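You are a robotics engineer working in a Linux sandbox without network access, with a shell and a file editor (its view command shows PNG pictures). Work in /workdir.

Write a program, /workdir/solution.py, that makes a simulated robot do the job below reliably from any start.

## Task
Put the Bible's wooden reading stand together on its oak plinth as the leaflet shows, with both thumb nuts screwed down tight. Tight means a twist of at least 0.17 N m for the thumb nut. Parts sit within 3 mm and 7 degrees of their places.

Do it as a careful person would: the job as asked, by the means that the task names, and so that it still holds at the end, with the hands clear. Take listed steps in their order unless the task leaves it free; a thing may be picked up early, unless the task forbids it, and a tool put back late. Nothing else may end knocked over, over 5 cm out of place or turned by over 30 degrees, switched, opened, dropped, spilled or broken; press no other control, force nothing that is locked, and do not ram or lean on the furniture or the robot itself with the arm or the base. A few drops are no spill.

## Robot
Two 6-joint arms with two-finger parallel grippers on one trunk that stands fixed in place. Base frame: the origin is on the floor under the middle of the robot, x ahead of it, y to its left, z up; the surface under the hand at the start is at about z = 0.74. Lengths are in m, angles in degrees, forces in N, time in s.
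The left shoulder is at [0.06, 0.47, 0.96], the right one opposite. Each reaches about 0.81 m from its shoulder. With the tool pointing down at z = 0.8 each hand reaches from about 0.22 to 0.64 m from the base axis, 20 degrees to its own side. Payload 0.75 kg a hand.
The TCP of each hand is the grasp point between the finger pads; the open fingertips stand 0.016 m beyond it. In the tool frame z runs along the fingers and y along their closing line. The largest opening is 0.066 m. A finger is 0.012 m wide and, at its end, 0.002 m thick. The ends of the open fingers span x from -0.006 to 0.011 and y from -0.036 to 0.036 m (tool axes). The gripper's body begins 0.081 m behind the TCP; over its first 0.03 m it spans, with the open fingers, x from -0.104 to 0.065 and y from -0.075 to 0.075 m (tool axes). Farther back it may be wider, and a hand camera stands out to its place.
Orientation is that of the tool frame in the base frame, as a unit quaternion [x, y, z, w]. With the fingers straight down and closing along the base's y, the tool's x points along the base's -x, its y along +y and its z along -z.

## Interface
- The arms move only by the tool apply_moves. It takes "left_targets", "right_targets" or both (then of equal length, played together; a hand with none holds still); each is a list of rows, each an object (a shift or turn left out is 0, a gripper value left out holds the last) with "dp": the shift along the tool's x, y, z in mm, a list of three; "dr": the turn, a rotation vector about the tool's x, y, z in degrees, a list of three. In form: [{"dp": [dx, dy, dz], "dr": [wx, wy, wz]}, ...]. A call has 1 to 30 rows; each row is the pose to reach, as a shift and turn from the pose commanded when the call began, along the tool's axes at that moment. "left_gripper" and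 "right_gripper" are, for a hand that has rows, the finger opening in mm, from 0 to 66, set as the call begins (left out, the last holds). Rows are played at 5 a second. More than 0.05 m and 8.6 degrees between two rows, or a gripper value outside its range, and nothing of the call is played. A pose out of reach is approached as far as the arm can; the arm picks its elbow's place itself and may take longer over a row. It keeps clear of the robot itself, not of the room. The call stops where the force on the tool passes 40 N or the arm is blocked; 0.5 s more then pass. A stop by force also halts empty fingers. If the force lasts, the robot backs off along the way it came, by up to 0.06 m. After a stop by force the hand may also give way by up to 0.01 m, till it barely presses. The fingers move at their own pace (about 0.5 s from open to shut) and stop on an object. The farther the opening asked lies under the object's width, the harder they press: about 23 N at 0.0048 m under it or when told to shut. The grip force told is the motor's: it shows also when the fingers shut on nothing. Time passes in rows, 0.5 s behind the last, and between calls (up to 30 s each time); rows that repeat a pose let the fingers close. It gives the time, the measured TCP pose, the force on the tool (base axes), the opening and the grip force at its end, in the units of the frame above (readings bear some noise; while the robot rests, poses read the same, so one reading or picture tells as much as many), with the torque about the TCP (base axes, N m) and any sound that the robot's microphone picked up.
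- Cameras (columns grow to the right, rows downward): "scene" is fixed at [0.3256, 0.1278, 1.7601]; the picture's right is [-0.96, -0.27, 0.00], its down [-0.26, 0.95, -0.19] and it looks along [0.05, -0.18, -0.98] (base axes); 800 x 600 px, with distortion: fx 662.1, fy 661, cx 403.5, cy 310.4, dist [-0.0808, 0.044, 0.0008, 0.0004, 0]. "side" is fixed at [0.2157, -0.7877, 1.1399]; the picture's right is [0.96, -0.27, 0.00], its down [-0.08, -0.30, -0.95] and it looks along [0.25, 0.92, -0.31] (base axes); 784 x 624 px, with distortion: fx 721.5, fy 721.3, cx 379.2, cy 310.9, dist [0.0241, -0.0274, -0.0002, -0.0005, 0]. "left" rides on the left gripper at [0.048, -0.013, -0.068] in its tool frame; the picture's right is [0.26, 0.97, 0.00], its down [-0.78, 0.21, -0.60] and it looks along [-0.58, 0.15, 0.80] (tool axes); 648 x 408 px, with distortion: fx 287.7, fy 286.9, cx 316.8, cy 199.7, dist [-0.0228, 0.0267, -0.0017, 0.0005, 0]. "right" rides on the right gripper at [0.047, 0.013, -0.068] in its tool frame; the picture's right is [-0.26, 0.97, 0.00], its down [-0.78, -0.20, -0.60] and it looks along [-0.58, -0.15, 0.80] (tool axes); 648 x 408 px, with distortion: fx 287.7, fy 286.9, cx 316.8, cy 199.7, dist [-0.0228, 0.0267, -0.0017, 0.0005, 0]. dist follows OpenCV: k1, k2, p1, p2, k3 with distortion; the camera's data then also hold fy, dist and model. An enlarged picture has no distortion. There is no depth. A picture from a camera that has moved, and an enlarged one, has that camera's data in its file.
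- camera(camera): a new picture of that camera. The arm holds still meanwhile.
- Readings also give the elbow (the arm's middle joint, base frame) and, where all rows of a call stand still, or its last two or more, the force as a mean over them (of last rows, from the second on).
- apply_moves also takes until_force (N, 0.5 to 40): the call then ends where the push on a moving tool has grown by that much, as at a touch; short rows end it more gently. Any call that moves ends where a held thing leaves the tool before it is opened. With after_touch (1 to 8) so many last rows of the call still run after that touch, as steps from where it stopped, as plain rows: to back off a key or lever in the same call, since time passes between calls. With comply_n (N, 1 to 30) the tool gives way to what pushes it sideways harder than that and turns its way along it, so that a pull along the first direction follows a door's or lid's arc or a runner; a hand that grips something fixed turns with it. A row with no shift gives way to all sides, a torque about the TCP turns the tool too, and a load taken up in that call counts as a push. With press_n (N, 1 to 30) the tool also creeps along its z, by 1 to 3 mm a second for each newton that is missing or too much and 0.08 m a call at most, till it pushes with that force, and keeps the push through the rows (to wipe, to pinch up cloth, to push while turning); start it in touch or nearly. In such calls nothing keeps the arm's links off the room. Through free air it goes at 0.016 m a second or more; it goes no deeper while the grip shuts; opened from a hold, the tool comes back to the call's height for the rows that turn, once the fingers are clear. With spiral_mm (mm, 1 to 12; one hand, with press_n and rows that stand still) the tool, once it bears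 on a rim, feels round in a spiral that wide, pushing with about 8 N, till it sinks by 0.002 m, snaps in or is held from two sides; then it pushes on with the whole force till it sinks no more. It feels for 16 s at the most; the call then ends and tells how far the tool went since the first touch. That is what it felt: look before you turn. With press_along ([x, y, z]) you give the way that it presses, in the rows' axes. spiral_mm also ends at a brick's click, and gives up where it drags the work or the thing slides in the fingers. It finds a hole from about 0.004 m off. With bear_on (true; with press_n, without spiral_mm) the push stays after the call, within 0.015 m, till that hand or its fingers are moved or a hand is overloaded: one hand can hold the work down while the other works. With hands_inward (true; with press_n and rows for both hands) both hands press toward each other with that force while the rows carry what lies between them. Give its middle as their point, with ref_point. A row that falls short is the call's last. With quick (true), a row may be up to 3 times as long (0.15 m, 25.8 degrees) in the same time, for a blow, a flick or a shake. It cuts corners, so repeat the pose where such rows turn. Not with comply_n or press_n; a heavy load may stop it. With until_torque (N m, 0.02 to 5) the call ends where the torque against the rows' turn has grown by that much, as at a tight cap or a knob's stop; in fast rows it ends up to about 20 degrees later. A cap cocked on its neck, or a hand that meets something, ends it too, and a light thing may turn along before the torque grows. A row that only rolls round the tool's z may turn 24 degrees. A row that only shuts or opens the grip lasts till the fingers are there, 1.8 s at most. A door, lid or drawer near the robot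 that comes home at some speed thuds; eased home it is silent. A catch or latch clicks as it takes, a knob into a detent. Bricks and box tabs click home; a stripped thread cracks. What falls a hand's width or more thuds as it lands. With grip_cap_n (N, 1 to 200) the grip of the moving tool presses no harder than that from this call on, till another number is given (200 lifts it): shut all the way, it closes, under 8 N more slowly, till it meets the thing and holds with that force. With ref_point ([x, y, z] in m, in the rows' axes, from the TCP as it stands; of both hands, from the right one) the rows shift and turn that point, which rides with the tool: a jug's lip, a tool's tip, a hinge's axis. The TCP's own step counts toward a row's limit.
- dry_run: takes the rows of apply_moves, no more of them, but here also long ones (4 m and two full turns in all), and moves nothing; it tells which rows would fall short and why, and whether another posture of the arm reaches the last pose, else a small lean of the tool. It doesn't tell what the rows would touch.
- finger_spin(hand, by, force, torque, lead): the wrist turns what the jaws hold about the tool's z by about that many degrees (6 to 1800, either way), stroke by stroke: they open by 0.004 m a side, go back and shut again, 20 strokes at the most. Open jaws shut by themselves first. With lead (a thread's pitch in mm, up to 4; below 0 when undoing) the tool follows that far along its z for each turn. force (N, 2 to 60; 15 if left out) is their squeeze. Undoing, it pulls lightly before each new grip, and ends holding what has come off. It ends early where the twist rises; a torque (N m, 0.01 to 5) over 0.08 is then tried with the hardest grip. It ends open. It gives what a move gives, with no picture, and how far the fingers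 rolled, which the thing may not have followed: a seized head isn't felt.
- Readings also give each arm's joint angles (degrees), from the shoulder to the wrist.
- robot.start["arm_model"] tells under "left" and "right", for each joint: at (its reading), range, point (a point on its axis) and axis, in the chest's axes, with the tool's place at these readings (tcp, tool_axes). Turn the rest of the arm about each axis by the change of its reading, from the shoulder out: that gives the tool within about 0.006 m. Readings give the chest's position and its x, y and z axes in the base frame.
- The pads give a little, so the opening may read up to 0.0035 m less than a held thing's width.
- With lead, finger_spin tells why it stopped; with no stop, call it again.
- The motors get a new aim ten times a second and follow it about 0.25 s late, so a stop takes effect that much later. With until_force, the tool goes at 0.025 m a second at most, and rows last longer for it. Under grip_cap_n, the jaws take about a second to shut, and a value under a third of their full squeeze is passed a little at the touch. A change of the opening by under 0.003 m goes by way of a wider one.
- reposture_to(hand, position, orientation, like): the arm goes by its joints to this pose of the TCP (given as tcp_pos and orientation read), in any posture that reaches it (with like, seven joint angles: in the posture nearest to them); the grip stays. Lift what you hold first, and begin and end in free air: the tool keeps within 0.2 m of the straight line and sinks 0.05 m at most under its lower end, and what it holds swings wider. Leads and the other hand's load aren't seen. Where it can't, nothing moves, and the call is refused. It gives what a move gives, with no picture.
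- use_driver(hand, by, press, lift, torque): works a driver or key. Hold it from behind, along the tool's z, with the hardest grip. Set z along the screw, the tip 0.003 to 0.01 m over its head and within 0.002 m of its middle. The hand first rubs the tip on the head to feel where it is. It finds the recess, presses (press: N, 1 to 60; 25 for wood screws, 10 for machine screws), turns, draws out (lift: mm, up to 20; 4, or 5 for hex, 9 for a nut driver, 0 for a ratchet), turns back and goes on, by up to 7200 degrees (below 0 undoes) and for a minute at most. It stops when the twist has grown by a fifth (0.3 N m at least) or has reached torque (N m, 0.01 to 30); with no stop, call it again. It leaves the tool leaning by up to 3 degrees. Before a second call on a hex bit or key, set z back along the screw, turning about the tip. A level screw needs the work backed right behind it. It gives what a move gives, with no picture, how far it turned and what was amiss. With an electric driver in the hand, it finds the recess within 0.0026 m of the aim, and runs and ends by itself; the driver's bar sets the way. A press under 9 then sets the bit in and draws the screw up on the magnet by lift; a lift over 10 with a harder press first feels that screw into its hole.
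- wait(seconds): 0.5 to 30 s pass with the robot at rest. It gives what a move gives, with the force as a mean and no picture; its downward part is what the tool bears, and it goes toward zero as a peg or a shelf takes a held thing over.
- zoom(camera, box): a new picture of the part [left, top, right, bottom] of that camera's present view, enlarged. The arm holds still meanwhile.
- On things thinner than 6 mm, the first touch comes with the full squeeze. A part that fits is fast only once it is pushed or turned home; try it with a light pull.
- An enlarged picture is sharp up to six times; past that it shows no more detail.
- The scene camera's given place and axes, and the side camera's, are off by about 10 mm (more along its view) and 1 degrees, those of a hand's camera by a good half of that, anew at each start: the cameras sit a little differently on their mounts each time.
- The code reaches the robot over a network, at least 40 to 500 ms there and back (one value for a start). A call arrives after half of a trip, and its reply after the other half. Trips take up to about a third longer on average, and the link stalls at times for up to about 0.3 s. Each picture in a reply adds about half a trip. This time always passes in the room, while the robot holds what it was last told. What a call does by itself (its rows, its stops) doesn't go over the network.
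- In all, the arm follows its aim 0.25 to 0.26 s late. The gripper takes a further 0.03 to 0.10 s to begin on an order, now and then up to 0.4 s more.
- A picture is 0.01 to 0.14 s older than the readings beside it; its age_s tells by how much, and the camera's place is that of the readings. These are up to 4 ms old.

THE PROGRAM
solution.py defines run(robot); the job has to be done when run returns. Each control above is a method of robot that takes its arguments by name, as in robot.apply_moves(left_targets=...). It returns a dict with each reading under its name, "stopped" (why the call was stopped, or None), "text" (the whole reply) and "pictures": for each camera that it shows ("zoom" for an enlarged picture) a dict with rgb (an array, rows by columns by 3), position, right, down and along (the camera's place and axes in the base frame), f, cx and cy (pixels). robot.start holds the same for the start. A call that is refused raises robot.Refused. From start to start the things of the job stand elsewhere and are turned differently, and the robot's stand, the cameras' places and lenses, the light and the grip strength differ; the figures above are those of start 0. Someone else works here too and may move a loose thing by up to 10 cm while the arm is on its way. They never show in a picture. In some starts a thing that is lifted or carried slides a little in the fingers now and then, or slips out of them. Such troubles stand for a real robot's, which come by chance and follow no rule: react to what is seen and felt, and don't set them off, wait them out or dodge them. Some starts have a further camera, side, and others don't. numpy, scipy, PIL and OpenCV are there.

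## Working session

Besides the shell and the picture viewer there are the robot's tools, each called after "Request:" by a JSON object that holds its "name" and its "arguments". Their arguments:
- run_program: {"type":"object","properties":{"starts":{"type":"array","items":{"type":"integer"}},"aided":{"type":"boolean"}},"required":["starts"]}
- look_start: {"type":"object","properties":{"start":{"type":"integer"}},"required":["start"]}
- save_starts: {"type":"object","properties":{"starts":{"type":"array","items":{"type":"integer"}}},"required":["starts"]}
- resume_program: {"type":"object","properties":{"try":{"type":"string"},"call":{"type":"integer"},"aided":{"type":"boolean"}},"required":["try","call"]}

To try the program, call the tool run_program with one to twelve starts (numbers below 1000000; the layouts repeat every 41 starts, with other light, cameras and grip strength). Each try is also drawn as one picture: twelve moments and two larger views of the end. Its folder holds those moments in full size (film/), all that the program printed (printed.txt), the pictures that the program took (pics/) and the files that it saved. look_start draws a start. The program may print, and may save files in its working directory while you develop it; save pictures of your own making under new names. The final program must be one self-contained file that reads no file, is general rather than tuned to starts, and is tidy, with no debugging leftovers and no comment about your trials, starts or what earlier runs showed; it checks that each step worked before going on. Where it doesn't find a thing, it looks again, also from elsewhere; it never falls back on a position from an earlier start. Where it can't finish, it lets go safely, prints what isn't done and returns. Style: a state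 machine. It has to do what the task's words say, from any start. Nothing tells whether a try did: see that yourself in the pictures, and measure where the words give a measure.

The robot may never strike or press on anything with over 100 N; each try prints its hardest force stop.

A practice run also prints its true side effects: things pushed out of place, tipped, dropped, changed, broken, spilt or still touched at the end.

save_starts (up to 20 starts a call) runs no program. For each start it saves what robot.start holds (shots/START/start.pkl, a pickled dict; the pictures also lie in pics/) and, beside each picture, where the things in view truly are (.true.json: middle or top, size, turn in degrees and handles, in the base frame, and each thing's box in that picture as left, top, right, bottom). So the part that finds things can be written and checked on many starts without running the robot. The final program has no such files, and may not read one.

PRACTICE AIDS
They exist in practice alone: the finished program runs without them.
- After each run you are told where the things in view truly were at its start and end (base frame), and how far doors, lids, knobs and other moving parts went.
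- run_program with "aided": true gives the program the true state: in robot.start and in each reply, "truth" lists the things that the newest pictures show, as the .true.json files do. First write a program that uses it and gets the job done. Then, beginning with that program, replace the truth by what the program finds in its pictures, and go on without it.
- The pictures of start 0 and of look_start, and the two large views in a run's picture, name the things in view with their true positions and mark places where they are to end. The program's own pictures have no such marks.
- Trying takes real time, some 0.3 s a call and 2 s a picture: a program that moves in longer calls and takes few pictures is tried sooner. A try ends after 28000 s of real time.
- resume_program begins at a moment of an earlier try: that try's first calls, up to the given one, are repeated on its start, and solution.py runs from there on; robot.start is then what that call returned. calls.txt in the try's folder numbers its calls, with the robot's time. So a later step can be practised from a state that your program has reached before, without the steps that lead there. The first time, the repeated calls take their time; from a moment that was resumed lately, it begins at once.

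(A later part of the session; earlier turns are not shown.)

```bash
cd /workdir; cat src/e_arm.py src/f_world.py
```

```text
# -------------------------------------------------------------------- arms

UPPER_ARM, UPPER_BEND, FOREARM, HAND = 0.3059, 11.31 * DEG, 0.3, 0.2
LOWEST = np.array([-175, -104, 2, -175, -105, -175]) * DEG
HIGHEST = np.array([175, 70, 178, 175, 126, 175]) * DEG
# How far each soft joint hangs from its command, and how far friction holds it back.
SAG = np.array([0, 0.6, -0.3, -0.1, 0.9, 0]) * DEG
PLAY = np.array([0.1, 0.7, 0.25, 0.1, 0.15, 0.1]) * DEG
# How large the errors of the six joint readings and of the arm's place may be.
ERROR_SIZES = np.r_[np.array([1.2, 0.7, 0.7, 3.5, 1.5, 1.5]) * DEG, np.array([13, 13, 7]) * MM]
DOWN = np.diag([-1.0, 1.0, -1.0])
WIDE = 0.066


def about_y(angle):
    c, s = np.cos(angle), np.sin(angle)
    return np.array([[c, 0, s], [0, 1, 0], [-s, 0, c]])


def about_z(angle):
    c, s = np.cos(angle), np.sin(angle)
    return np.array([[c, -s, 0], [s, c, 0], [0, 0, 1]])


class Arm:
    """One arm. Its poses are true ones: the readings less the errors that its camera has shown."""

    def __init__(self, robot, name):
        self.robot, self.name = robot, name
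        self.side = 1 if name == "left" else -1
        self.shoulder = np.array([0.06, 0.47 * self.side, 0.96])
        self.mount = nominal_mount(self.side)
        self.errors, self.doubt = np.zeros(9), np.diag(ERROR_SIZES ** 2)
        self.residue = np.eye(4)
        self.mat, self.grasp = None, None
        self.rest = frame(DOWN, (0.32, 0.58 * self.side, 1.03))
        self.take(robot.start)
        self.forget_command()
        self.told_mount = inverse(self.read) @ camera_pose(robot.start["pictures"][name])

    def take(self, reply):
        self.reply = reply
        rotation = Rotation.from_quat(reply[self.name + "_orientation"]).as_matrix()
        self.read = frame(rotation, reply[self.name + "_tcp_pos"])
        self.opening = reply[self.name + "_opening"]
        told = np.delete(reply[self.name + "_joint angles"], 2) * DEG
        self.joints = told + wrap(self.solve(self.read, np.sign(told[4]))[0] - told)

    def forget_command(self):
        self.command, self.trend = self.joints - SAG, np.zeros(6)

    @property
    def pose(self):
        return self.pose_at(self.joints)

    def modelled(self, joints, errors):
        return shift(*errors[6:]) @ self.links(joints + errors[:6])[2]

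    def pose_at(self, joints):
        return self.modelled(joints, self.errors) @ self.residue

    def reach(self, pose):
        """The joint readings for a true pose, and how much of the arm's length is to spare."""
        joints, spare = self.solve(shift(*-self.errors[6:]) @ pose @ inverse(self.residue))
        return joints - self.errors[:6], spare

    def joints_for(self, pose):
        return self.reach(pose)[0]

    def sensitivity(self):
        here = self.modelled(self.joints, self.errors)
        return np.array([difference(self.modelled(self.joints, self.errors + 1e-5 * step), here)
                         for step in np.eye(9)]).T / 1e-5

    def slack(self):
        """What is unknown about the hand's true pose."""
        sensitivity = self.sensitivity()
        slack = Slack(self.pose[:3, 3], 1.2, 0.35)
        slack.scale = np.linalg.cholesky(sensitivity @ self.doubt @ sensitivity.T + slack.scale ** 2)
        return slack

    def learn(self, slack):
        """Takes in where a picture has shown the hand to be."""
        seen = slack.motion() @ self.pose
        expected = slack.scale @ slack.scale.T
        gain = self.doubt @ self.sensitivity().T @ np.linalg.inv(expected)
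        self.errors = self.errors + gain @ difference(seen, self.modelled(self.joints, self.errors))
        self.doubt = self.doubt - gain @ (expected - slack.scale @ slack.doubt @ slack.scale.T) @ gain.T
        self.doubt += 0.004 * np.diag(ERROR_SIZES ** 2)
        self.residue = inverse(self.modelled(self.joints, self.errors)) @ seen

    def links(self, joints):
        """Elbow, wrist and the tool's read pose at these joint angles."""
        waist, shoulder, elbow, roll, pitch, tool = joints
        base = about_z(-self.side * waist)
        elbow_at = self.shoulder + UPPER_ARM * base @ about_y(shoulder + UPPER_BEND)[:, 2]
        rotation = base @ about_y(shoulder + elbow)
        wrist_at = elbow_at + FOREARM * rotation[:, 2]
        rotation = rotation @ about_z(-self.side * roll) @ about_y(pitch) @ about_z(-self.side * tool)
        return elbow_at, wrist_at, frame(rotation, wrist_at + HAND * rotation[:, 2])

    def bodies(self, slacks=(), margin=3 * MM):
        """The arm as bodies that hide things; the fingers come first."""
        elbow, wrist, _ = self.links(self.joints + self.errors[:6])
        bodies = [Body(finger_shape(self.opening), self.pose, slacks, False, margin),
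                  Body(PALM, self.pose, slacks, False, 3 * margin)]
        for a, b in ((self.shoulder, elbow), (elbow, wrist)):
            axes = np.array([*across(unit(b - a)), unit(b - a)]).T
            bodies.append(Body(LINK, frame(axes, a + self.errors[6:]), measured=False))
        return bodies

    def solve(self, read, bend=1):
        """The joint angles for a read pose, and how much of the arm's length is to spare."""
        wrist = read[:3, 3] - HAND * read[:3, 2] - self.shoulder
        cosine = (wrist @ wrist - UPPER_ARM ** 2 - FOREARM ** 2) / (2 * UPPER_ARM * FOREARM)
        elbow = np.arccos(np.clip(cosine, -1, 1))
        upper = np.arctan2(np.hypot(*wrist[:2]), wrist[2]) - np.arctan2(
            FOREARM * np.sin(elbow), UPPER_ARM + FOREARM * np.cos(elbow))
        rest = (about_z(heading(wrist)) @ about_y(upper + elbow)).T @ read[:3, :3]
        joints = np.array([-self.side * heading(wrist), upper - UPPER_BEND, elbow + UPPER_BEND,
                           -self.side * np.arctan2(bend * rest[1, 2], bend * rest[0, 2]),
                           bend * np.arccos(np.clip(rest[2, 2], -1, 1)),
                           -self.side * np.arctan2(bend * rest[2, 1], -bend * rest[2, 0])])
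        return joints, UPPER_ARM + FOREARM - length(wrist)

    def rows(self, commands):
        back = inverse(self.links(self.command)[2])
        steps = [back @ self.links(command)[2] for command in commands]
        return [{"dp": (step[:3, 3] / MM).tolist(), "dr": (turn_vector(step[:3, :3]) / DEG).tolist()}
                for step in steps]

    def play(self, path, learn=0.6, opening=None, **options):
        """Runs through a few sets of joint angles, leading each joint by its friction."""
        commands, last = [], self.joints
        distance, angle = apart(self.links(self.command + SAG)[2], self.links(path[0])[2])
        lead_in = np.linspace(last, path[0], 2 + int(max(distance / 0.042, angle / (7.5 * DEG))))[1:-1]
        for joints in [*lead_in, *path]:
            self.trend = np.clip(self.trend + (joints - last) / (0.15 * DEG), -1, 1)
            commands.append(joints - SAG + self.trend * PLAY)
            last = joints
        if opening is not None:
            options[self.name + "_gripper"] = float(np.clip(opening / MM, 0, 66))
        reply = self.robot.apply_moves(**{self.name + "_targets": self.rows(commands)}, **options)
        self.take(reply)
        self.command = commands[-1] - learn * np.clip(last - self.joints, -DEG, DEG)
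        short = "out of reach" in reply["text"] and apart(self.pose, self.pose_at(last))[0] > 12 * MM
        if reply["stopped"] or short:
            self.forget_command()
        return reply["stopped"] or (short and "kept short of its aim")

    def follow(self, path, pace=1.0, **options):
        """Goes through sets of joint angles in rows of a fitting size; tells why it was stopped."""
        corners = [self.joints, *path]
        fine = np.vstack([np.linspace(a, b, 2 + int(np.abs(b - a).max() / (2 * DEG))) for a, b in zip(corners, path)])
        poses = [self.links(joints)[2] for joints in fine]
        gone = np.cumsum([0] + [max(d / 0.032, a / (6.5 * DEG), 1e-6) for d, a in map(apart, poses, poses[1:])])
        marks = np.linspace(0, gone[-1], 2 + int(gone[-1] / pace))[1:]
        rows = [np.array([np.interp(mark, gone, angles) for angles in fine.T]) for mark in [*marks, gone[-1]]]
        for k in range(0, len(rows), 28):
            stopped = self.play(rows[k:k + 28], learn=0.4 if k + 28 >= len(rows) else 0, **options)
            if stopped:
                return stopped
        return None

    def straight(self, pose):
        distance, angle = apart(self.pose, pose)
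        count = max(1, int(np.ceil(max(distance / 0.015, angle / (5 * DEG)))))
        return [self.joints_for(between(self.pose, pose, (k + 1) / count)) for k in range(count)]

    def move(self, pose, pace=0.5, **options):
        return self.follow(self.straight(pose), pace, **options)

    def grip(self, opening, **options):
        options[self.name + "_gripper"] = float(np.clip(opening / MM, 0, 66))
        self.take(self.robot.apply_moves(**{self.name + "_targets": [{}, {}]}, **options))

    def roll(self, angle, sink=0.0, step=23 * DEG, **options):
        """Turns the last joint alone to an angle while sinking along the fingers; tells why it was stopped."""
        twist = -self.side * (angle - self.command[5])
        count = max(1, int(np.ceil(abs(twist) / step)))
        rows = [{"dp": [0, 0, sink / MM * k / count], "dr": [0, 0, twist / DEG * k / count]} for k in range(1, count + 1)]
        reply = self.robot.apply_moves(**{self.name + "_targets": rows}, **options)
        self.take(reply)
        if reply["stopped"]:
            self.forget_command()
        else:
            self.command = np.r_[self.solve(self.links(self.command)[2] @ shift(z=sink))[0][:5], angle]
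        return reply["stopped"]

    def feel_in(self, newtons, millimetres):
        """Presses straight down and feels round in a spiral till the load sinks in."""
        self.take(self.robot.apply_moves(**{self.name + "_targets": [{}, {}]}, press_n=newtons, spiral_mm=millimetres,
                                         press_along=(-self.pose[2, :3]).tolist()))
        self.forget_command()

    @property
    def borne(self):
        """Whether something pushes the hand up harder than the joints' friction would."""
        return self.reply[self.name + "_wrist_force"][2] > 9

    @property
    def twist(self):
        """The torque with which the hand turns something clockwise round its fingers."""
        return -float(self.read[:3, 2] @ self.reply[self.name + "_wrist_torque"])

    def picture(self):
        """A picture of the hand's camera, whose place also tells where the arm has crept to."""
        picture = self.robot.camera(camera=self.name)["pictures"][self.name]
        self.read = camera_pose(picture) @ inverse(self.told_mount)
        self.joints = self.joints + wrap(self.solve(self.read, np.sign(self.joints[4]))[0] - self.joints)
        return picture


# ------------------------------------------------------------------- world

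ON_TABLE = ((3, 3, 0), (0, 0, 1.5))
IN_SEAT = ((1.5, 1.5, 0.5), (1, 1, 1))
IN_HAND = ((2.5, 0.5, 2.5), (1, 3.5, 1))
LEANING = ((3, 3, 1.5), (2, 2, 2))
PADS = np.array([3.5, 0, 8]) * MM  # where the fingers bear on a part, in the tool frame


class Thing:
    """A thing on the table, or carried by a hand or by another thing."""

    def __init__(self, kind, pose):
        self.kind, self.shape = kind, kind.shape
        self.carrier, self.local, self.freedom = None, pose, ON_TABLE
        self.support, self.seen, self.colour = 0.0, 0.0, 0.0
        self.proved = self.sized_up = False

    @property
    def pose(self):
        return self.local if self.carrier is None else self.carrier.pose @ self.local

    @property
    def held(self):
        return isinstance(self.carrier, Arm)

    @property
    def shown(self):
        """Whether the last look bore it out."""
        return self.seen > 6 and self.support > 0.45 and self.colour > 0.3

    @property
    def gainsaid(self):
        """Whether the last look had its place in sight and did not bear it out."""
        return self.seen > 6 and not self.shown

    def put(self, pose):
        self.local = pose if self.carrier is None else inverse(self.carrier.pose) @ pose

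    def attach(self, carrier, freedom):
        """From now on it moves with the carrier, and is that unsure (mm, degrees) along the carrier's axes."""
        pose = self.pose
        self.carrier, self.freedom = carrier, freedom
        self.put(pose)

    def slack(self, widen=1):
        millimetres, degrees = np.array(self.freedom) * widen
        if self.carrier is None:
            return Slack(self.pose[:3, 3], millimetres, degrees)
        pivot = carry(self.carrier.pose, PADS) if self.held else self.pose[:3, 3]
        return Slack(pivot, millimetres, degrees, self.carrier.pose[:3, :3])

    def points(self, spacing=2 * MM):
        return carry(self.pose, self.shape.skin(spacing))


class World:
    """The arms and the things, kept in step with what the cameras show."""

    def __init__(self, robot):
        self.robot = robot
        self.arms = self.left, self.right = Arm(robot, "left"), Arm(robot, "right")
        self.things, self.decoys, self.clutter = [], [], Clutter()
        self.scene, self.scene_error, self.scene_known = None, np.eye(4), False

    def other(self, arm):
        return self.left if arm is self.right else self.right

    def all(self, kind):
        return [thing for thing in self.things if thing.kind is kind]

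    def missing(self, kind):
        return max(0, NEEDED[kind] - len(self.all(kind)))

    def add(self, kind, pose):
        self.things.append(Thing(kind, pose))
        return self.things[-1]

    def forget(self, thing):
        self.things = [each for each in self.things if thing not in (each, each.carrier)]

    def load(self, arm):
        return next((thing for thing in self.things if thing.carrier is arm), None)

    def riders(self, holder):
        return [thing for thing in self.things if thing.carrier is holder]

    def scene_view(self):
        picture = self.robot.camera(camera="scene")["pictures"]["scene"]
        self.scene = View(picture, self.scene_error @ camera_pose(picture))
        self.scene.mat = self.scene.mat_tone()
        return self.scene

    def close_view(self, point, half):
        """An enlarged picture of the scene camera round a point, if that is in its field."""
        size, middle = self.scene.size, self.scene.project(point)
        if not self.scene.inside(middle):
            return None
        halves = size / size.min() * half * self.scene.focal[0] / length(point - self.scene.pose[:3, 3])
        halves = np.clip(halves, size / 12, size / 2)
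        middle = np.clip(middle, halves, size - halves)
        box = [int(value) for value in (*(middle - halves), *(middle + halves))]
        picture = self.robot.zoom(camera="scene", box=box)["pictures"]["zoom"]
        return View(picture, self.scene_error @ camera_pose(picture), mat=self.scene.mat)

    def hand_view(self, arm):
        picture = arm.picture()
        return View(picture, arm.pose @ arm.mount, mat=arm.mat)

    def relief(self, things):
        """The height of these things over the table, cell by cell."""
        heights = np.zeros(MAP_SIZE, np.float32)
        for points in (thing.points() for thing in things):
            np.maximum.at(heights, cells(points), points[:, 2] - TABLE)
        return heights

    def hiding(self, arm=None, slacks=None):
        """The parts of both arms that may hide things from a hand's camera or from the scene camera."""
        bodies = []
        for each in self.arms:
            chain = slacks[each] if slacks else ()
            bodies += each.bodies(chain, 1.2 * MM)[:1] if each is arm else each.bodies(chain)
        return bodies

    def calibrate(self, arm):
        """Finds the hand camera's place on its mount from the outlines of the fingers."""
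        pictures = []
        for opening in (0.02, WIDE):
            arm.grip(opening)
            read = arm.read
            pictures.append((arm.picture(), finger_shape(arm.opening)))
            arm.told_mount = between(arm.told_mount, inverse(read) @ camera_pose(pictures[-1][0]), 0.35)
        arm.mat = View(pictures[-1][0]).mat_tone()
        mount = nominal_mount(arm.side)
        for start in [ORIGIN] + [sign * 1.5 * axis for axis in np.eye(3) for sign in (1, -1)]:
            slack = Slack(mount[:3, 3], np.array([4.5, 3.5, 6.5]), 0.5)
            slack.value[:3] = start
            sights = [(View(picture, mount, [slack]), [Body(shape, np.eye(4))]) for picture, shape in pictures]
            fit(sights, 60)
            if min(bodies[0].support for _, bodies in sights) > 0.7:
                arm.mount = sights[0][0].pose
                return True
        return False

    def calibrate_scene(self, anchors):
        """Finds the scene camera's height and lean from things that are known to lie on the table."""
        views = [self.close_view(thing.pose[:3, 3], 0.16) for thing in anchors]
        error = Slack(self.scene.pose[:3, 3], np.array([8, 8, 14]), np.array([0.8, 0.8, 0.1]))
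        slacks = {thing: [Slack(thing.pose[:3, 3], np.array([20, 20, 0]), np.array([0, 0, 2]))]
                  for thing in self.things if thing.carrier is None}
        bodies = {thing: Body(thing.shape, thing.pose, slacks[thing.carrier or thing]) for thing in self.things}
        for view in views:
            view.slacks = [error]
        fit([(view, list(bodies.values()) + self.hiding()) for view in views], 12)
        self.scene_known = all(bodies[thing].support > 0.5 for thing in anchors)
        if self.scene_known:
            self.scene_error = error.motion() @ self.scene_error
            self.scene.guess = error.motion() @ self.scene.guess
            for thing in slacks:
                thing.put(bodies[thing].pose)

    def look(self, arm, target=None, above=False, radius=24):
        """Corrects the hand and all that its camera shows; tells whether the target was borne out.

        With above, the scene camera's picture of the target is taken in too; with no arm, that camera alone.
        """
        views = [self.hand_view(arm)] if arm else []
        if (above and self.scene_known) or not arm:
            views += filter(None, [self.close_view(target.pose[:3, 3], 0.17)])
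        views = views or [self.scene_view()]
        load = arm and self.load(arm)
        needed = {thing: 1 for thing in (target, load) if thing}
        slacks, bodies = self.match(arm, views, radius, needed)
        if load and load.gainsaid:
            self.find_in_hand(arm, views[0])
        if any(thing.gainsaid for thing in needed):
            needed = {thing: 3 if thing.gainsaid and thing is not load else 1 for thing in needed}
            slacks, bodies = self.match(arm, views, radius * max(needed.values()) ** 0.7, needed)
        shown = [thing for thing in bodies if thing.shown]
        if arm and sum(thing.seen for thing in shown if thing.carrier is not arm) > 25:
            for each in self.arms:
                if each is arm or self.load(each) in shown:
                    each.learn(slacks[each][0])
        for thing in shown:
            guess = bodies[thing].guess
            thing.local = rigid(thing.local @ inverse(guess) @ slacks[thing][0].motion() @ guess)
        self.view = views[0]
        return target is None or target.shown

    def find_in_hand(self, arm, view):
        """Finds where a held part is between the fingers, even if it has slid or turned a good way."""
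        load, view = self.load(arm), copy.copy(view)
        view.slacks = []
        others = [Body(thing.shape, thing.pose, measured=False) for thing in self.things if thing is not load]
        others += self.hiding(arm)

        def rated(pose, bonus=0.0):
            body = Body(load.shape, pose, [load.slack(1.3)])
            fit([(view, [body] + others)], 24)
            return bonus + body.seen * body.support / (body.seen + 4), body.pose

        marks = [rated(load.pose, 0.12)]
        if marks[0][0] < 0.72:
            material = load.shape.material
            credit = np.select([view.covered([body for body in others if body.shape.material in (material, BLACK)]),
                                view.shows(material), view.materials < WHITE], [0, 1, -1], 0)
            pads, steps = carry(arm.pose, PADS), np.linspace(-24, 24, 9) * MM
            poses = [shift(*arm.pose[:3, :3] @ (x, 0, z)) @ spin(arm.pose[:3, 1], degrees * DEG, pads) @ load.pose
                     for x in steps for z in steps for degrees in range(-30, 31, 10)]
            poses += [load.pose @ shift(x) for x in np.arange(-0.1, 0.1, 0.008)]
            poses = [pose for pose in poses if load.shape.distance(carry(inverse(pose), [pads])) < 4 * MM
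                     and load.shape.distance(carry(inverse(pose), [view.pose[:3, 3]])) > 12 * MM]
            poses.sort(key=lambda pose: -credit[view.covered([Body(load.shape, pose)])].sum())
            marks += map(rated, poses[:5])
        mark, pose = max(marks, key=lambda each: each[0])
        if mark > 0.42:
            load.put(rigid(pose))

    def match(self, arm, views, radius, widened):
        """Fits all things that are near to the views, and once more without those that do not fit."""
        eye = views[0].pose[:3, 3]
        near = [thing for thing in self.things if any(
            view.inside(view.project(thing.points(10 * MM)), -10).any() for view in views)]
        doubted = [thing for thing in near if thing not in widened
                   and np.linalg.norm(thing.points(10 * MM) - eye, axis=1).min() > 0.16 + 1.3 * (eye[2] - TABLE)]
        for thing in self.things:
            thing.support = thing.seen = thing.colour = 0.0
        for _ in range(2):
            slacks = {None: [], **{each: [each.slack()] for each in self.arms}}
            for thing in sorted(self.things, key=lambda thing: isinstance(thing.carrier, Thing)):
                slacks[thing] = [thing.slack(widened.get(thing, 1))] + slacks[thing.carrier]
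            bodies = {thing: Body(thing.shape, thing.pose, slacks[thing], thing not in doubted) for thing in near}
            views[0].slacks = slacks[arm]
            sights = [(view, list(bodies.values()) + self.hiding(arm if view is views[0] else None, slacks))
                      for view in views]
            fit(sights, int(radius))
            measured = [thing for thing in near if thing not in doubted]
            for thing in measured:
                body = bodies[thing]
                thing.support, thing.seen = body.support, body.seen
                thing.colour = max(view.colour_match(body, [b for b in shown if b is not body]) for view, shown in sights)
            wrong = [thing for thing in measured if thing.seen > 12 and not thing.shown and thing not in widened]
            if not wrong:
                break
            doubted += wrong
        return slacks, bodies
```

```bash
cd /workdir; cat src/g_find.py
```

```text
# ---------------------------------------------------------- finding things

WORK_MIDDLE, WORK_HALVES = np.array([0.46, -0.08]), np.array([0.28, 0.5])


def sightings(view, known, shape, rest, load):
    """Poses at which the picture, laid flat on the table, shows the shape's outline in its colour."""
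    skin = carry(rest, shape.skin())
    size = np.linalg.norm(skin[:, :2], axis=1).max()
    step = np.clip(size / 12, 1.2 * MM, 3 * MM)
    border, ring = int(size / step) + 5, int(round(6 * MM / step))
    counts = (WORK_HALVES / step).astype(int) + border
    xs, ys = np.meshgrid(*(m + step * np.arange(-n, n + 1) for m, n in zip(WORK_MIDDLE, counts)), indexing="ij")
    ground = np.stack([xs, ys, np.full_like(xs, TABLE + 0.6 * skin[:, 2].max())], -1)
    alike = [body for body in known if body.shape.material in (shape.material, BLACK)]
    credit = np.select([view.covered(alike, 1) | (view.materials == BLACK), view.shows(shape.material),
                        np.isin(view.materials, [each.material for each in load]),
                        (view.materials != MAT) & bool(load), view.covered(known)], [0.3, 1.0, 0.55, 0.35, 0.15], 0.0)
    flat = view.read(credit, ground, 0.3).astype(np.float32)
    inner = (slice(border, -border),) * 2
    xs, ys, found = xs[inner], ys[inner], []
    round_about = 0.1 if np.ptp(skin[:, :2], axis=0).min() > 1.9 * size else 2 * np.pi if shape is SIDE else np.pi
    for sector in np.array_split(np.arange(0, round_about, 4 * DEG if size > 0.04 else 10 * DEG), 4 if load else 1):
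        best, yaws = np.zeros_like(xs), np.zeros_like(xs)
        for yaw in sector:
            outline = np.zeros((2 * border + 1,) * 2, np.uint8)
            outline[tuple((carry(spin(EZ, yaw), skin)[:, :2] / step).round().astype(int).T + border)] = 1
            outline = cv2.morphologyEx(outline, cv2.MORPH_CLOSE, np.ones((3, 3), np.uint8))
            around = grown(outline, ring) - outline
            score = cv2.filter2D(flat, -1, (outline / outline.sum() - around / around.sum()).astype(np.float32))[inner]
            yaws[score > best], best = yaw, np.maximum(score, best)
        for _ in range(6):
            k = np.unravel_index(best.argmax(), best.shape)
            found.append((float(best[k]), flat_pose(xs[k], ys[k], TABLE, yaws[k])))
            offsets = carry(inverse(found[-1][1]), np.stack([xs, ys, xs], -1))[..., :2]
            best[np.all(np.abs(offsets) < np.abs(skin[:, :2]).max(0) + 4 * MM, axis=-1)] = 0
    return sorted((each for each in found if each[0] > 0.33), key=lambda each: -each[0])[:10]


def come_to_rest(shape, flat, heights, eye):
    """The pose in which a shape that seems from eye to lie flat on the table lies on a relief."""
    skin, pose = shape.skin(5 * MM), flat
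    middle = carry(flat, skin.mean(0))
    slopes = np.array(list(itertools.product(np.linspace(-0.7, 0.7, 71), repeat=2)))
    for _ in range(2):
        points = carry(flat, skin)
        needed = TABLE + heights[cells(carry(pose, skin))] - points[:, 2]
        lifts = (needed - slopes @ (points - middle)[:, :2].T).max(1)
        best = np.argmin(lifts + 2 * MM * np.abs(slopes).sum(1))
        rise = max(0.0, lifts[best]) * (eye - middle) / (eye - middle)[2]
        pose = shift(*rise) @ spin(np.cross(np.r_[slopes[best], 0], EZ), 1, middle) @ flat
    return pose


def has_bore(view, pose):
    """Whether a nut at this pose shows a dark hole, which a cap or a lid does not."""
    top = carry(pose, (0, 0, 7.5 * MM)) + 7.5 * MM * EZ
    angles = np.arange(12) * np.pi / 6
    out = np.stack([np.cos(angles), np.sin(angles), 0 * angles], -1) * MM
    light = tones(view.rgb)[..., 2]
    hole, face = (view.read(light, top + radius * out, 0) for radius in (1.8, 6))
    return np.median(face) - np.percentile(hole, 20) > 0.2


def footing(kind, pose):
    """How unsure the pose of a part is that lies like this."""
    level = any(rest[2, :3] @ pose[2, :3] > np.cos(1.5 * DEG) for rest in kind.rests)
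    return ON_TABLE if level else LEANING


class Finder:
    """Looks for things in a view, and adds those that its edges and colours bear out to the world."""

    def __init__(self, world, view, arm=None):
        self.world, self.view, self.arm = world, view, arm

    def known(self):
        return [Body(thing.shape, thing.pose, measured=False) for thing in self.world.things] + self.world.hiding(self.arm)

    def nearer(self, point, shape):
        half = 0.07 if np.ptp(shape.skin(), axis=0).max() < 0.1 else 0.16
        return self.view if self.arm else self.world.close_view(point, half) or self.view

    def rate(self, view, shape, pose, freedom, seats=()):
        """Fits a shape to the view, with what its seats seem to hold; gives a mark and the pose."""
        slack, others, view = Slack(pose[:3, 3], *np.array(freedom)), self.known(), copy.copy(view)
        if not (self.arm or self.world.scene_known):
            view.guess, view.slacks = view.pose, [Slack(ORIGIN, 12 * EZ, 0)]
        seated = [Body(each, pose @ seat, [slack]) for each, seat in seats]
        bodies = [Body(shape, pose, [slack])] + [body for body in seated if view.colour_match(body, others) > 0.25]
        radius = 12 * MM * view.focal[0] / length(pose[:3, 3] - view.pose[:3, 3])
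        fit([(view, bodies + others)], int(np.clip(radius, 10, 40)))
        support = sum(body.seen * body.support for body in bodies) / (sum(body.seen for body in bodies) + 4)
        colour = view.colour_match(bodies[0], bodies[1:] + others)
        filled = sum(body.support > 0.4 for body in bodies[1:])
        if colour < 0.4 or (shape is NUT and not has_bore(view, bodies[0].pose)):
            return 0.0, pose
        return support + (-0.12 if seats and not filled else 0.04 * filled), bodies[0].pose

    def find(self, kind, seats=()):
        """The poses at which the view shows things of a kind that are not known yet, the likeliest first."""
        options = [(score, flat, rest) for rest in kind.rests
                   for score, flat in sightings(self.view, self.known(), kind.shape, rest, [each for each, _ in seats])]
        ways = {plinth_kind: turns(EZ, 2), block_kind: turns(EZ, 2), peg_kind: turns(EZ, 2),
                cradle_kind: turns(EZ, 4)[:2]}.get(kind, [np.eye(4)])
        tried = [thing.pose for thing in self.world.decoys if thing.kind is kind]
        for _, flat, _ in sorted(options, key=lambda option: 0.5 * length(option[1][:2, 3] - WORK_MIDDLE) - option[0]):
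            if any(length((flat - each)[:2, 3]) < 20 * MM for each in tried):
                continue
            tried.append(flat)
            view = self.nearer(flat[:3, 3], kind.shape)
            near = [each @ way @ rest for _, each, rest in options if apart(flat, each)[0] < 20 * MM for way in ways]
            if kind is nut_kind:
                near = [flat @ rest for rest in kind.rests[:2]] + [pose for pose in near if abs(pose[2, 2]) < 0.5]
            guesses = [pose for each in near for pose in self.lies(kind, each)]
            mark, pose = max((self.rate(view, kind.shape, guess, 2 * np.array(footing(kind, guess)), seats)
                              for guess in guesses), key=lambda rated: rated[0])
            if mark > 0.56:
                yield pose

    def lies(self, kind, flat):
        """The ways in which a part may lie: on the table, or on the things that it overlaps."""
        poses = [flat]
        heights = cv2.erode(self.world.relief([thing for thing in self.world.things if not thing.held]), np.ones((2, 2)))
        for cap in (0.021, 0.033, 0.2) if kind not in HOLDERS else ():
            pose = come_to_rest(kind.shape, flat, np.where(heights > cap, 0.018, heights), self.view.pose[:3, 3])
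            if all(apart(pose, other)[0] > 2 * MM for other in poses):
                poses.append(pose)
        return poses

    def fill(self, holder):
        """Adds the missing parts that stand in the seats of a holder."""
        world, view = self.world, self.nearer(holder.pose[:3, 3] + 0.03 * EZ, RAIL)
        for kind, seat in holder.kind.seats:
            taken = any(apart(thing.pose, holder.pose @ seat)[0] < 15 * MM for thing in world.all(kind))
            if world.missing(kind) and not taken:
                mark, pose = self.rate(view, kind.shape, holder.pose @ seat, ((2.5, 2.5, 0), (0, 0, 1)))
                if mark > (0.55 if holder.kind is plinth_kind else 0.4):
                    world.add(kind, pose).attach(holder, IN_SEAT)

    def take_stock(self):
        """Finds all that is still missing, as far as this view shows it."""
        world = self.world
        for kind in HOLDERS:
            if not world.all(kind):
                seats = [(each.shape, seat) for each, seat in kind.seats if kind is not plinth_kind]
                for pose in itertools.islice(self.find(kind, seats), 1):
                    floor = footprint(world.add(kind, pose).points(), CELL)
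                    for thing in world.things:
                        if thing.carrier is None and thing.kind not in HOLDERS and floor[cells(thing.points())].any():
                            world.forget(thing)
        for holder in (holder for kind in HOLDERS[::-1] for holder in world.all(kind)):
            if any(world.missing(kind) for kind, _ in holder.kind.seats):
                self.fill(holder)
        for kind in NEEDED:
            if kind not in HOLDERS and (world.all(block_kind) or kind not in (side_kind, peg_kind)):
                for pose in itertools.islice(self.find(kind), world.missing(kind)):
                    world.add(kind, pose).freedom = footing(kind, pose)

    def follow(self, holder):
        """Finds a holder that has been moved, with all that it carries; tells whether it did."""
        world, things = self.world, self.world.things
        seats = [(rider.shape, rider.local) for rider in world.riders(holder)]
        world.forget(holder)
        pose = next((pose for pose in self.find(holder.kind, seats) if apart(pose, holder.pose)[0] < 0.16), None)
        world.things = things
        if pose is not None:
            holder.put(pose)
        return pose is not None

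    def prove(self, nut):
        """Tells whether a thing shows to be a nut from close by, and finds out which face is up."""
        things = self.world.things
        self.world.forget(nut)
        poses = [nut.pose, nut.pose @ nut_kind.rests[1]]
        (mark, _), (other_mark, other) = (self.rate(self.view, NUT, pose, ON_TABLE) for pose in poses)
        self.world.things = things
        if other_mark > mark + 0.03:
            nut.put(other)
        return max(mark, other_mark) > 0.4


# ------------------------------------------------------------- free space

CELL = 2 * MM
MAP_CORNER, MAP_SIZE = np.array([0.08, -0.9]), np.array([440, 840])
CELL_PLACES = np.stack(np.meshgrid(*(corner + CELL * np.arange(count) for corner, count in zip(MAP_CORNER, MAP_SIZE)),
                                   indexing="ij"), -1)


def cells(points):
    return tuple(np.clip(np.round((points[..., :2] - MAP_CORNER) / CELL).astype(int), 0, MAP_SIZE - 1).T)


def footprint(points, margin):
    mask = np.zeros(MAP_SIZE, np.uint8)
    mask[cells(points)] = 1
    return grown(mask, int(margin / CELL)) > 0


def distances(area):
    return CELL * cv2.distanceTransform((~area).astype(np.uint8), cv2.DIST_L2, 3)


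class Clutter:
    """Everything on the table that is not part of the job, as what is left where no view shows the mat."""

    LEVELS = np.arange(0.002, 0.25, 0.01)

    def __init__(self):
        self.filled = np.ones((len(self.LEVELS), *(MAP_SIZE // 2)), bool)
        self.floor, self.heights = np.zeros(MAP_SIZE, bool), np.zeros(MAP_SIZE, np.float32)

    def carve(self, view, things, hiding):
        eye = view.pose[:3, 3]
        known = view.covered([Body(thing.shape, thing.pose) for thing in things], 3)
        free = ((view.materials == MAT) | known) & ~view.covered(hiding, 2)
        free = cv2.erode(cv2.medianBlur(free.astype(np.uint8), 5), np.ones((2, 2), np.uint8)) > 0
        places = CELL_PLACES[::2, ::2]
        for filled, level in zip(self.filled, self.LEVELS):
            points = np.c_[places[filled], np.full(filled.sum(), TABLE + level)]
            steep = eye[2] - points[:, 2] > 0.45 * np.linalg.norm(points[:, :2] - eye[:2], axis=1)
            filled[filled] = ~(view.read(free, points, False) & steep)
        blocked = cv2.morphologyEx(self.filled[0].astype(np.uint8), cv2.MORPH_OPEN, np.ones((3, 3), np.uint8))
        self.floor = np.kron(blocked == 0, np.ones((2, 2), bool))
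        blocked[:int(np.median(np.argmin(blocked, axis=0)[blocked.min(0) == 0])) + 4] = 0
        inner = 2 * CELL * cv2.distanceTransform(blocked, cv2.DIST_L2, 3)
        carved = 0.01 * (1 + np.cumprod(self.filled, axis=0).sum(0))
        heights = blocked * np.minimum(carved, np.minimum(0.1 + inner, 10 * grown(inner, 6)))
        self.heights = np.kron(heights, np.ones((2, 2))).astype(np.float32)
```

```bash
cd /workdir; cat src/h_plan.py
```

```text
# ---------------------------------------------------------------- planning

FINE, NEAR, ROOMY = 3 * MM, 8 * MM, 20 * MM
STAND_FRONT, STAND_TOP = 0.17, 0.835  # the robot's own stand
# One way to have a part in a hand; the tool's pose in the part's frame is way @ grasp.pose.
Hold = namedtuple("Hold", "cost arm grasp way")
# A hold, and what follows it: the goal's pose for the part, or the part's pose in the air and the next hold.
Plan = namedtuple("Plan", "cost hold pose taker")


def hand_points(opening):
    return np.vstack([finger_shape(opening).skin(6 * MM), PALM.skin(12 * MM)])


class Room:
    """The height of all that a hand has to keep clear of, with three widths of margin."""

    def __init__(self, world, without=(), hands=()):
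        things = [thing for thing in world.things if thing not in without and (thing.carrier in hands or not thing.held)]
        self.heights = np.maximum(world.clutter.heights, world.relief(things))
        self.heights[CELL_PLACES[..., 0] < STAND_FRONT] = STAND_TOP - TABLE
        self.floor = world.clutter.floor
        for points in (carry(arm.pose, hand_points(arm.opening)) for arm in hands):
            np.maximum.at(self.heights, cells(points), points[:, 2] - TABLE)
        self.tops = {margin: TABLE + grown(self.heights, round(margin / CELL)) for margin in (FINE, NEAR, ROOMY)}

    def gap(self, points, margin):
        return float(np.min(points[:, 2] - self.tops[margin][cells(points)]))

    def clearance(self):
        """How far each cell of the table is from the nearest thing or edge."""
        return distances(~self.floor | (self.heights > 0))

    def roomy(self, pose, points):
        return self.gap(carry(pose, points), ROOMY) > ROOMY

    def crowding(self, pose, opening):
        """A cost for how near an open hand comes to things on its way in to a pose; infinite where it touches."""
        fingers, palm = finger_shape(opening).skin(6 * MM), PALM.skin(12 * MM)
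        for back in (0, 0.02, 0.05):
            there = backed(pose, back)
            if self.gap(carry(there, fingers), FINE) < 1.2 * MM or self.gap(carry(there, palm), NEAR) < NEAR:
                return np.inf
        return float(np.clip(1 - self.gap(carry(pose, palm), ROOMY) / ROOMY, 0, 1.5))


def strain(arm, *poses, least=7 * MM):
    """A cost for how near these poses take an arm to the ends of its joints; infinite beyond them."""
    cost = 0.0
    for pose in poses:
        joints, spare = arm.reach(pose)
        slacks = np.minimum(joints - LOWEST, HIGHEST - joints) * (1, 2.5, 1, 1, 1, 1)
        slack = min(slacks.min(), joints[4] - 8 * DEG)
        if spare < least or slack < 7 * DEG:
            return np.inf
        cost = max(cost, max(0, 35 * MM - spare) / (15 * MM) + max(0, 25 * DEG - slack) / (20 * DEG))
    return cost


def holds(arm, room, kind, pose, grasps=None, facing=None, least=7 * MM):
    """The ways in which an arm can have a part at a pose, the best first.

    Facing is what its camera should see, and least how much of its length it has to have to spare.
    """
    grasps = kind.grasps if grasps is None else grasps
    tools = pose @ np.array(kind.alike)[:, None] @ np.array([grasp.pose for grasp in grasps])
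    wrists = tools[..., :3, 3] - HAND * tools[..., :3, 2]
    near = np.linalg.norm(wrists - arm.shoulder, axis=-1) < UPPER_ARM + FOREARM + 0.02
    found = []
    for i, k in np.argwhere(near & (tools[..., 2, 2] < -0.4) & (np.abs(tools[..., 2, 1]) < 0.6)):
        tool, grasp = tools[i, k], grasps[k]
        cost = strain(arm, tool, raised(tool, kind.joint.entry + 0.025), backed(tool, 0.06), least=least)
        if cost < np.inf:
            cost += room.crowding(tool, grasp.opening) + grasp.cost + 3 * abs(tool[2, 1]) + 1 + tool[2, 2]
        if facing is not None:
            cost += 0.6 * (1 + tool[:3, 0] @ (facing - tool[:3, 3]) / max(0.08, length(facing - tool[:3, 3])))
        if cost < np.inf:
            found.append(Hold(cost, arm, grasp, kind.alike[i]))
    return sorted(found, key=lambda hold: hold.cost)


def first_holds(world, part, without=()):
    """The hold that a part is in, or those in which it can be taken; cramped ones where there are no others."""
    if part.held:
        return [Hold(0.0, part.carrier, part.carrier.grasp.moved_to(inverse(part.local)), np.eye(4))]
    world.clutter.heights[footprint(part.points(), 10 * MM)] = 0
    room = Room(world, without=[part, *without])
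    for grasps in (part.kind.grasps, part.kind.cramped_grasps):
        found = [hold for arm in world.arms for hold in holds(arm, room, part.kind, part.pose, grasps)]
        if found:
            break
    return sorted(found, key=lambda hold: hold.cost)


def least_cost(options, otherwise=100):
    return min((option.cost for option in options), default=otherwise)


def hands_clear(giver, taker):
    """Whether two holds on one part leave both hands room, also as they open and draw back."""
    relative = inverse(giver.way @ giver.grasp.pose) @ taker.way @ taker.grasp.pose
    if relative[2, 2] > np.cos(35 * DEG) or length(carry(relative, -0.09 * EZ) + 0.09 * EZ) < 0.1:
        return False
    if PALM.distance(carry(relative, PALM.skin(12 * MM))) < 14 * MM:
        return False
    for first, second, placing in ((giver, taker, relative), (taker, giver, inverse(relative))):
        shut = finger_shape(first.grasp.width)
        for opening, back in ((second.grasp.width, 0), (second.grasp.opening, 0), (second.grasp.opening, 0.02)):
            points = carry(backed(placing, back), finger_shape(opening).skin(6 * MM))
            if shut.distance(points) < 4 * MM or PALM.distance(points) < 12 * MM:
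                return False
    return True


def meeting(room, kind, giver, taker):
    """A cost and a pose for a part in the air at which both hands can have it."""
    tools = {hold.arm.side: hold.way @ hold.grasp.pose for hold in (giver, taker)}
    leftward = unit(tools[-1][:3, 2] - tools[1][:3, 2])
    up = -tools[1][:3, 2] - tools[-1][:3, 2]
    up = unit(up) if length(up) > 0.1 else across(leftward)[0]
    local = frame(np.array([np.cross(leftward, up), leftward, up]).T, (tools[1][:3, 3] + tools[-1][:3, 3]) / 2)
    points = np.vstack([kind.shape.skin(8 * MM)] + [carry(backed(tool, back), hand_points(WIDE))
                                                    for tool in tools.values() for back in (0, 0.045, 0.09)])
    options = itertools.product((0, 25, -25, 50, -50, 80, -80, 120, -120, 180), (0, 20, -20), (0, 20, -20),
                                (0.4, 0.34, 0.28), (0.88, 0.93, 0.98, 1.03))
    rated = sorted((abs(pitch) / 50 + (abs(yaw) + abs(bank)) / 40 + 6 * (0.4 - x) + 6 * (z - 0.88), pitch, yaw, bank, x, z)
                   for pitch, yaw, bank, x, z in options)
    best = np.inf, None
    for cost, pitch, yaw, bank, x, z in rated[:400]:
        if cost >= best[0]:
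            break
        pose = frame(about_z(yaw * DEG) @ about_y(-pitch * DEG) @ turn(EX * bank * DEG), (x, 0, z)) @ inverse(local)
        for hold in (giver, taker):
            tool = pose @ tools[hold.arm.side]
            cost += strain(hold.arm, tool, backed(tool, 0.1)) if cost < best[0] else 0
        if cost < best[0] and room.roomy(pose, points):
            best = cost, pose
    return best


class Router:
    """Plans how a part gets from one of several holds to its goal, through the other hand where need be."""

    def __init__(self, world, thing, goal):
        self.world, self.kind, self.goal = world, thing.kind, goal
        self.room = Room(world, without=[thing])
        self.facing = world.all(plinth_kind)[0].pose[:3, 3]

    def endings(self, arm, grasps):
        """For each grasp, the best hold with which the arm can put the part at the goal."""
        if self.kind is nut_kind:
            grasps = [grasp for grasp in grasps if grasp.pose[2, 2] < -np.cos(10 * DEG)]
        found = holds(arm, self.room, self.kind, self.goal, grasps, self.facing, 22 * MM) if grasps else []
        return {hold.grasp: hold for hold in reversed(found)}

    def direct(self, starts):
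        plans = []
        for arm in self.world.arms:
            ends = self.endings(arm, list(dict.fromkeys(hold.grasp for hold in starts if hold.arm is arm)))
            plans += [Plan(hold.cost + ends[hold.grasp].cost, hold, ends[hold.grasp].way, None)
                      for hold in starts if hold.arm is arm and hold.grasp in ends]
        return min(plans, key=lambda plan: plan.cost, default=None)

    def passing(self, starts, takers, budget=6000):
        """The cheapest way from one of the starts to one of the takers, whose cost is that of all that follows."""
        starts = list({(hold.arm, hold.grasp): hold for hold in reversed(starts)}.values())
        pairs = sorted(((start, taker) for start in starts for taker in takers if taker.arm is not start.arm),
                       key=lambda pair: pair[0].cost + pair[1].cost)
        best = Plan(np.inf, None, None, None)
        for start, taker in pairs[:budget]:
            if start.cost + taker.cost + 1 >= best.cost:
                break
            giver = start._replace(way=np.eye(4))
            for way in self.kind.alike[::max(1, len(self.kind.alike) // 16) | 1]:
                if hands_clear(giver, taker._replace(way=way)):
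                    cost, pose = meeting(self.room, self.kind, giver, taker._replace(way=way))
                    if start.cost + taker.cost + cost < best.cost:
                        best = Plan(start.cost + taker.cost + cost, start, pose, taker._replace(way=way))
                    if cost < 1:
                        break
        return best if best.hold else None

    def plan(self, starts, passes=2):
        direct = self.direct(starts)
        if not passes or (direct and direct.cost < starts[0].cost + 6):
            return direct
        ends = sorted((hold for arm in self.world.arms for hold in self.endings(arm, self.kind.grasps).values()),
                      key=lambda hold: hold.cost)
        single = self.passing(starts, ends)
        if direct and (not single or direct.cost < single.cost + 3):
            return direct
        if single or passes < 2:
            return single
        middles = [Hold(grasp.cost, arm, grasp, np.eye(4)) for arm in self.world.arms
                   for grasp in sorted(self.kind.grasps, key=lambda grasp: grasp.cost)[::3]]
        onward = (self.passing([middle], ends, 12) for middle in middles)
        return self.passing(starts, [plan.hold._replace(cost=plan.cost) for plan in onward if plan])


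def resting_place(world, thing, starts, keep_free):
    """A plan and a free place on the table to lay a part down at; at worst it is set down as it is."""
    rest = max(thing.kind.rests, key=lambda rest: rest[2, :3] @ thing.pose[2, :3])
    plan, spot = free_spot(world, thing, rest, starts, keep_free)
    if plan or not thing.held:
        return plan, spot
    fingers = carry(thing.carrier.pose, hand_points(thing.carrier.grasp.opening))
    lowest = min(thing.points()[:, 2].min(), fingers[:, 2].min() - FINE)
    return free_spot(world, thing, frame(thing.pose[:3, :3], EZ * (thing.pose[2, 3] - lowest)), starts, keep_free)


def free_spot(world, thing, rest, starts, keep_free):
    """A plan and a place, handy for the right arm, at which a part can rest in this way."""
    room = Room(world, without=[thing])
    clearance = np.minimum(room.clearance(), distances(keep_free) + 12 * MM) * ~keep_free
    places = CELL_PLACES[90:280:8, 60:560:8].reshape(-1, 2)
    options = []
    for arm in {hold.arm for hold in starts}:
        ranges = [np.linalg.norm(places - each.shoulder[:2], axis=1) for each in (world.right, arm)]
        costs = (40 * np.maximum(ranges[0] - 0.5, 0) + 40 * np.maximum(0.33 - ranges[0], 0)
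                 + 20 * np.maximum(ranges[1] - 0.54, 0) + 2 * np.linalg.norm(places - thing.pose[:2, 3], axis=1))
        for yaw in np.arange(0, 180, 30) * DEG if thing.kind is not nut_kind else [0]:
            outline = carry(spin(EZ, yaw) @ rest, thing.shape.skin(12 * MM))[:, None, :2]
            spare = clearance[cells(places + outline)].min(1)
            marks = np.where(spare > 10 * MM, costs + 150 * np.maximum(0.028 - spare, 0), np.inf)
            options += [(marks[k], arm, flat_pose(*places[k], TABLE, yaw) @ rest)
                        for k in np.argsort(marks)[:24:3] if marks[k] < np.inf]
    plain = [grasp for grasp in thing.kind.grasps if grasp.cost < 0.8 and thing.kind is not side_kind]
    best = np.inf, None, None
    for cost, arm, pose in sorted(options, key=lambda option: option[0]):
        if cost >= best[0] - starts[0].cost:
            break
        cost += least_cost(holds(world.right, room, thing.kind, pose, plain), 6) if plain else 0
        mine = [hold for hold in starts if hold.arm is arm]
        ends = holds(arm, room, thing.kind, pose, list(dict.fromkeys(hold.grasp for hold in mine))[:12])
        ends = {hold.grasp: hold for hold in reversed(ends)}
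        for hold in mine:
            if hold.grasp in ends and cost + hold.cost + ends[hold.grasp].cost < best[0]:
                total = cost + hold.cost + ends[hold.grasp].cost
                best = total, Plan(total, hold, ends[hold.grasp].way, None), pose
    return best[1:]


def stretch(arm, plinth):
    """How far out an arm has to work, fingers down, on a plinth at this pose."""
    spots = [(x, y, 0) for x, y in STUDS] + [(x, y + dy, 0) for x, y in SLOTS for dy in (0, 45)]
    return np.linalg.norm(carry(plinth, np.array(spots) * MM)[:, :2] - arm.shoulder[:2], axis=1).max()


def way_of_plinth(world):
    """A hold and the poses by which to slide the plinth into the right arm's reach, and the floor that takes."""
    arm, plinth = world.right, world.all(plinth_kind)[0]
    loose = [thing for thing in world.things if thing.carrier in (None, plinth) and thing.kind in NEEDED]
    room = Room(world, without=loose)
    clearance = room.clearance()
    outline = plinth.points(10 * MM)
    outline = outline[outline[:, 2] < TABLE + 2 * MM]
    at_start = clearance[cells(outline)].min()

    def swept(corners):
        return np.vstack([np.linspace(a, b, 2 + int(length(b - a) / 0.008)) for a, b in zip(corners, corners[1:])])

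    def passable(steps):
        gone = np.linalg.norm(steps, axis=1)
        return np.all(clearance[cells(outline + steps[:, None])].min(0) > np.minimum(0.02, at_start + 0.2 * gone) - 3 * MM)

    moves = [np.array([x, y, 0]) for x in np.arange(-0.28, 0.05, 0.01) for y in np.arange(-0.32, 0.1, 0.01)]
    moves = [move for move in moves if clearance[cells(outline + move)].min() > 0.017]
    costs = [100 * max(0, stretch(arm, shift(*move) @ plinth.pose) - 0.535) + 3 * length(move)
             + 30 * max(0, 0.035 - clearance[cells(outline + move)].min()) for move in moves]
    starts = holds(arm, room, plinth_kind, plinth.pose)
    for k in np.argsort(costs)[:300]:
        for via in (moves[k] / 2, moves[k] * (0.7, 0.2, 0), moves[k] * EX, moves[k] * EY):
            steps = swept([ORIGIN, via, moves[k]])
            if not passable(steps):
                continue
            poses = [shift(*move) @ plinth.pose for move in (via, moves[k])]
            for hold in starts:
                tools = [shift(*step) @ plinth.pose @ hold.grasp.pose for step in steps[::4]]
                if strain(arm, *tools) + sum(room.crowding(tool, hold.grasp.opening) for tool in tools) < np.inf:
                    floor = footprint((outline + steps[:, None]).reshape(-1, 3), 0.02)
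                    return hold, poses, floor | footprint(outline + moves[k], 0.035)
    return None
```

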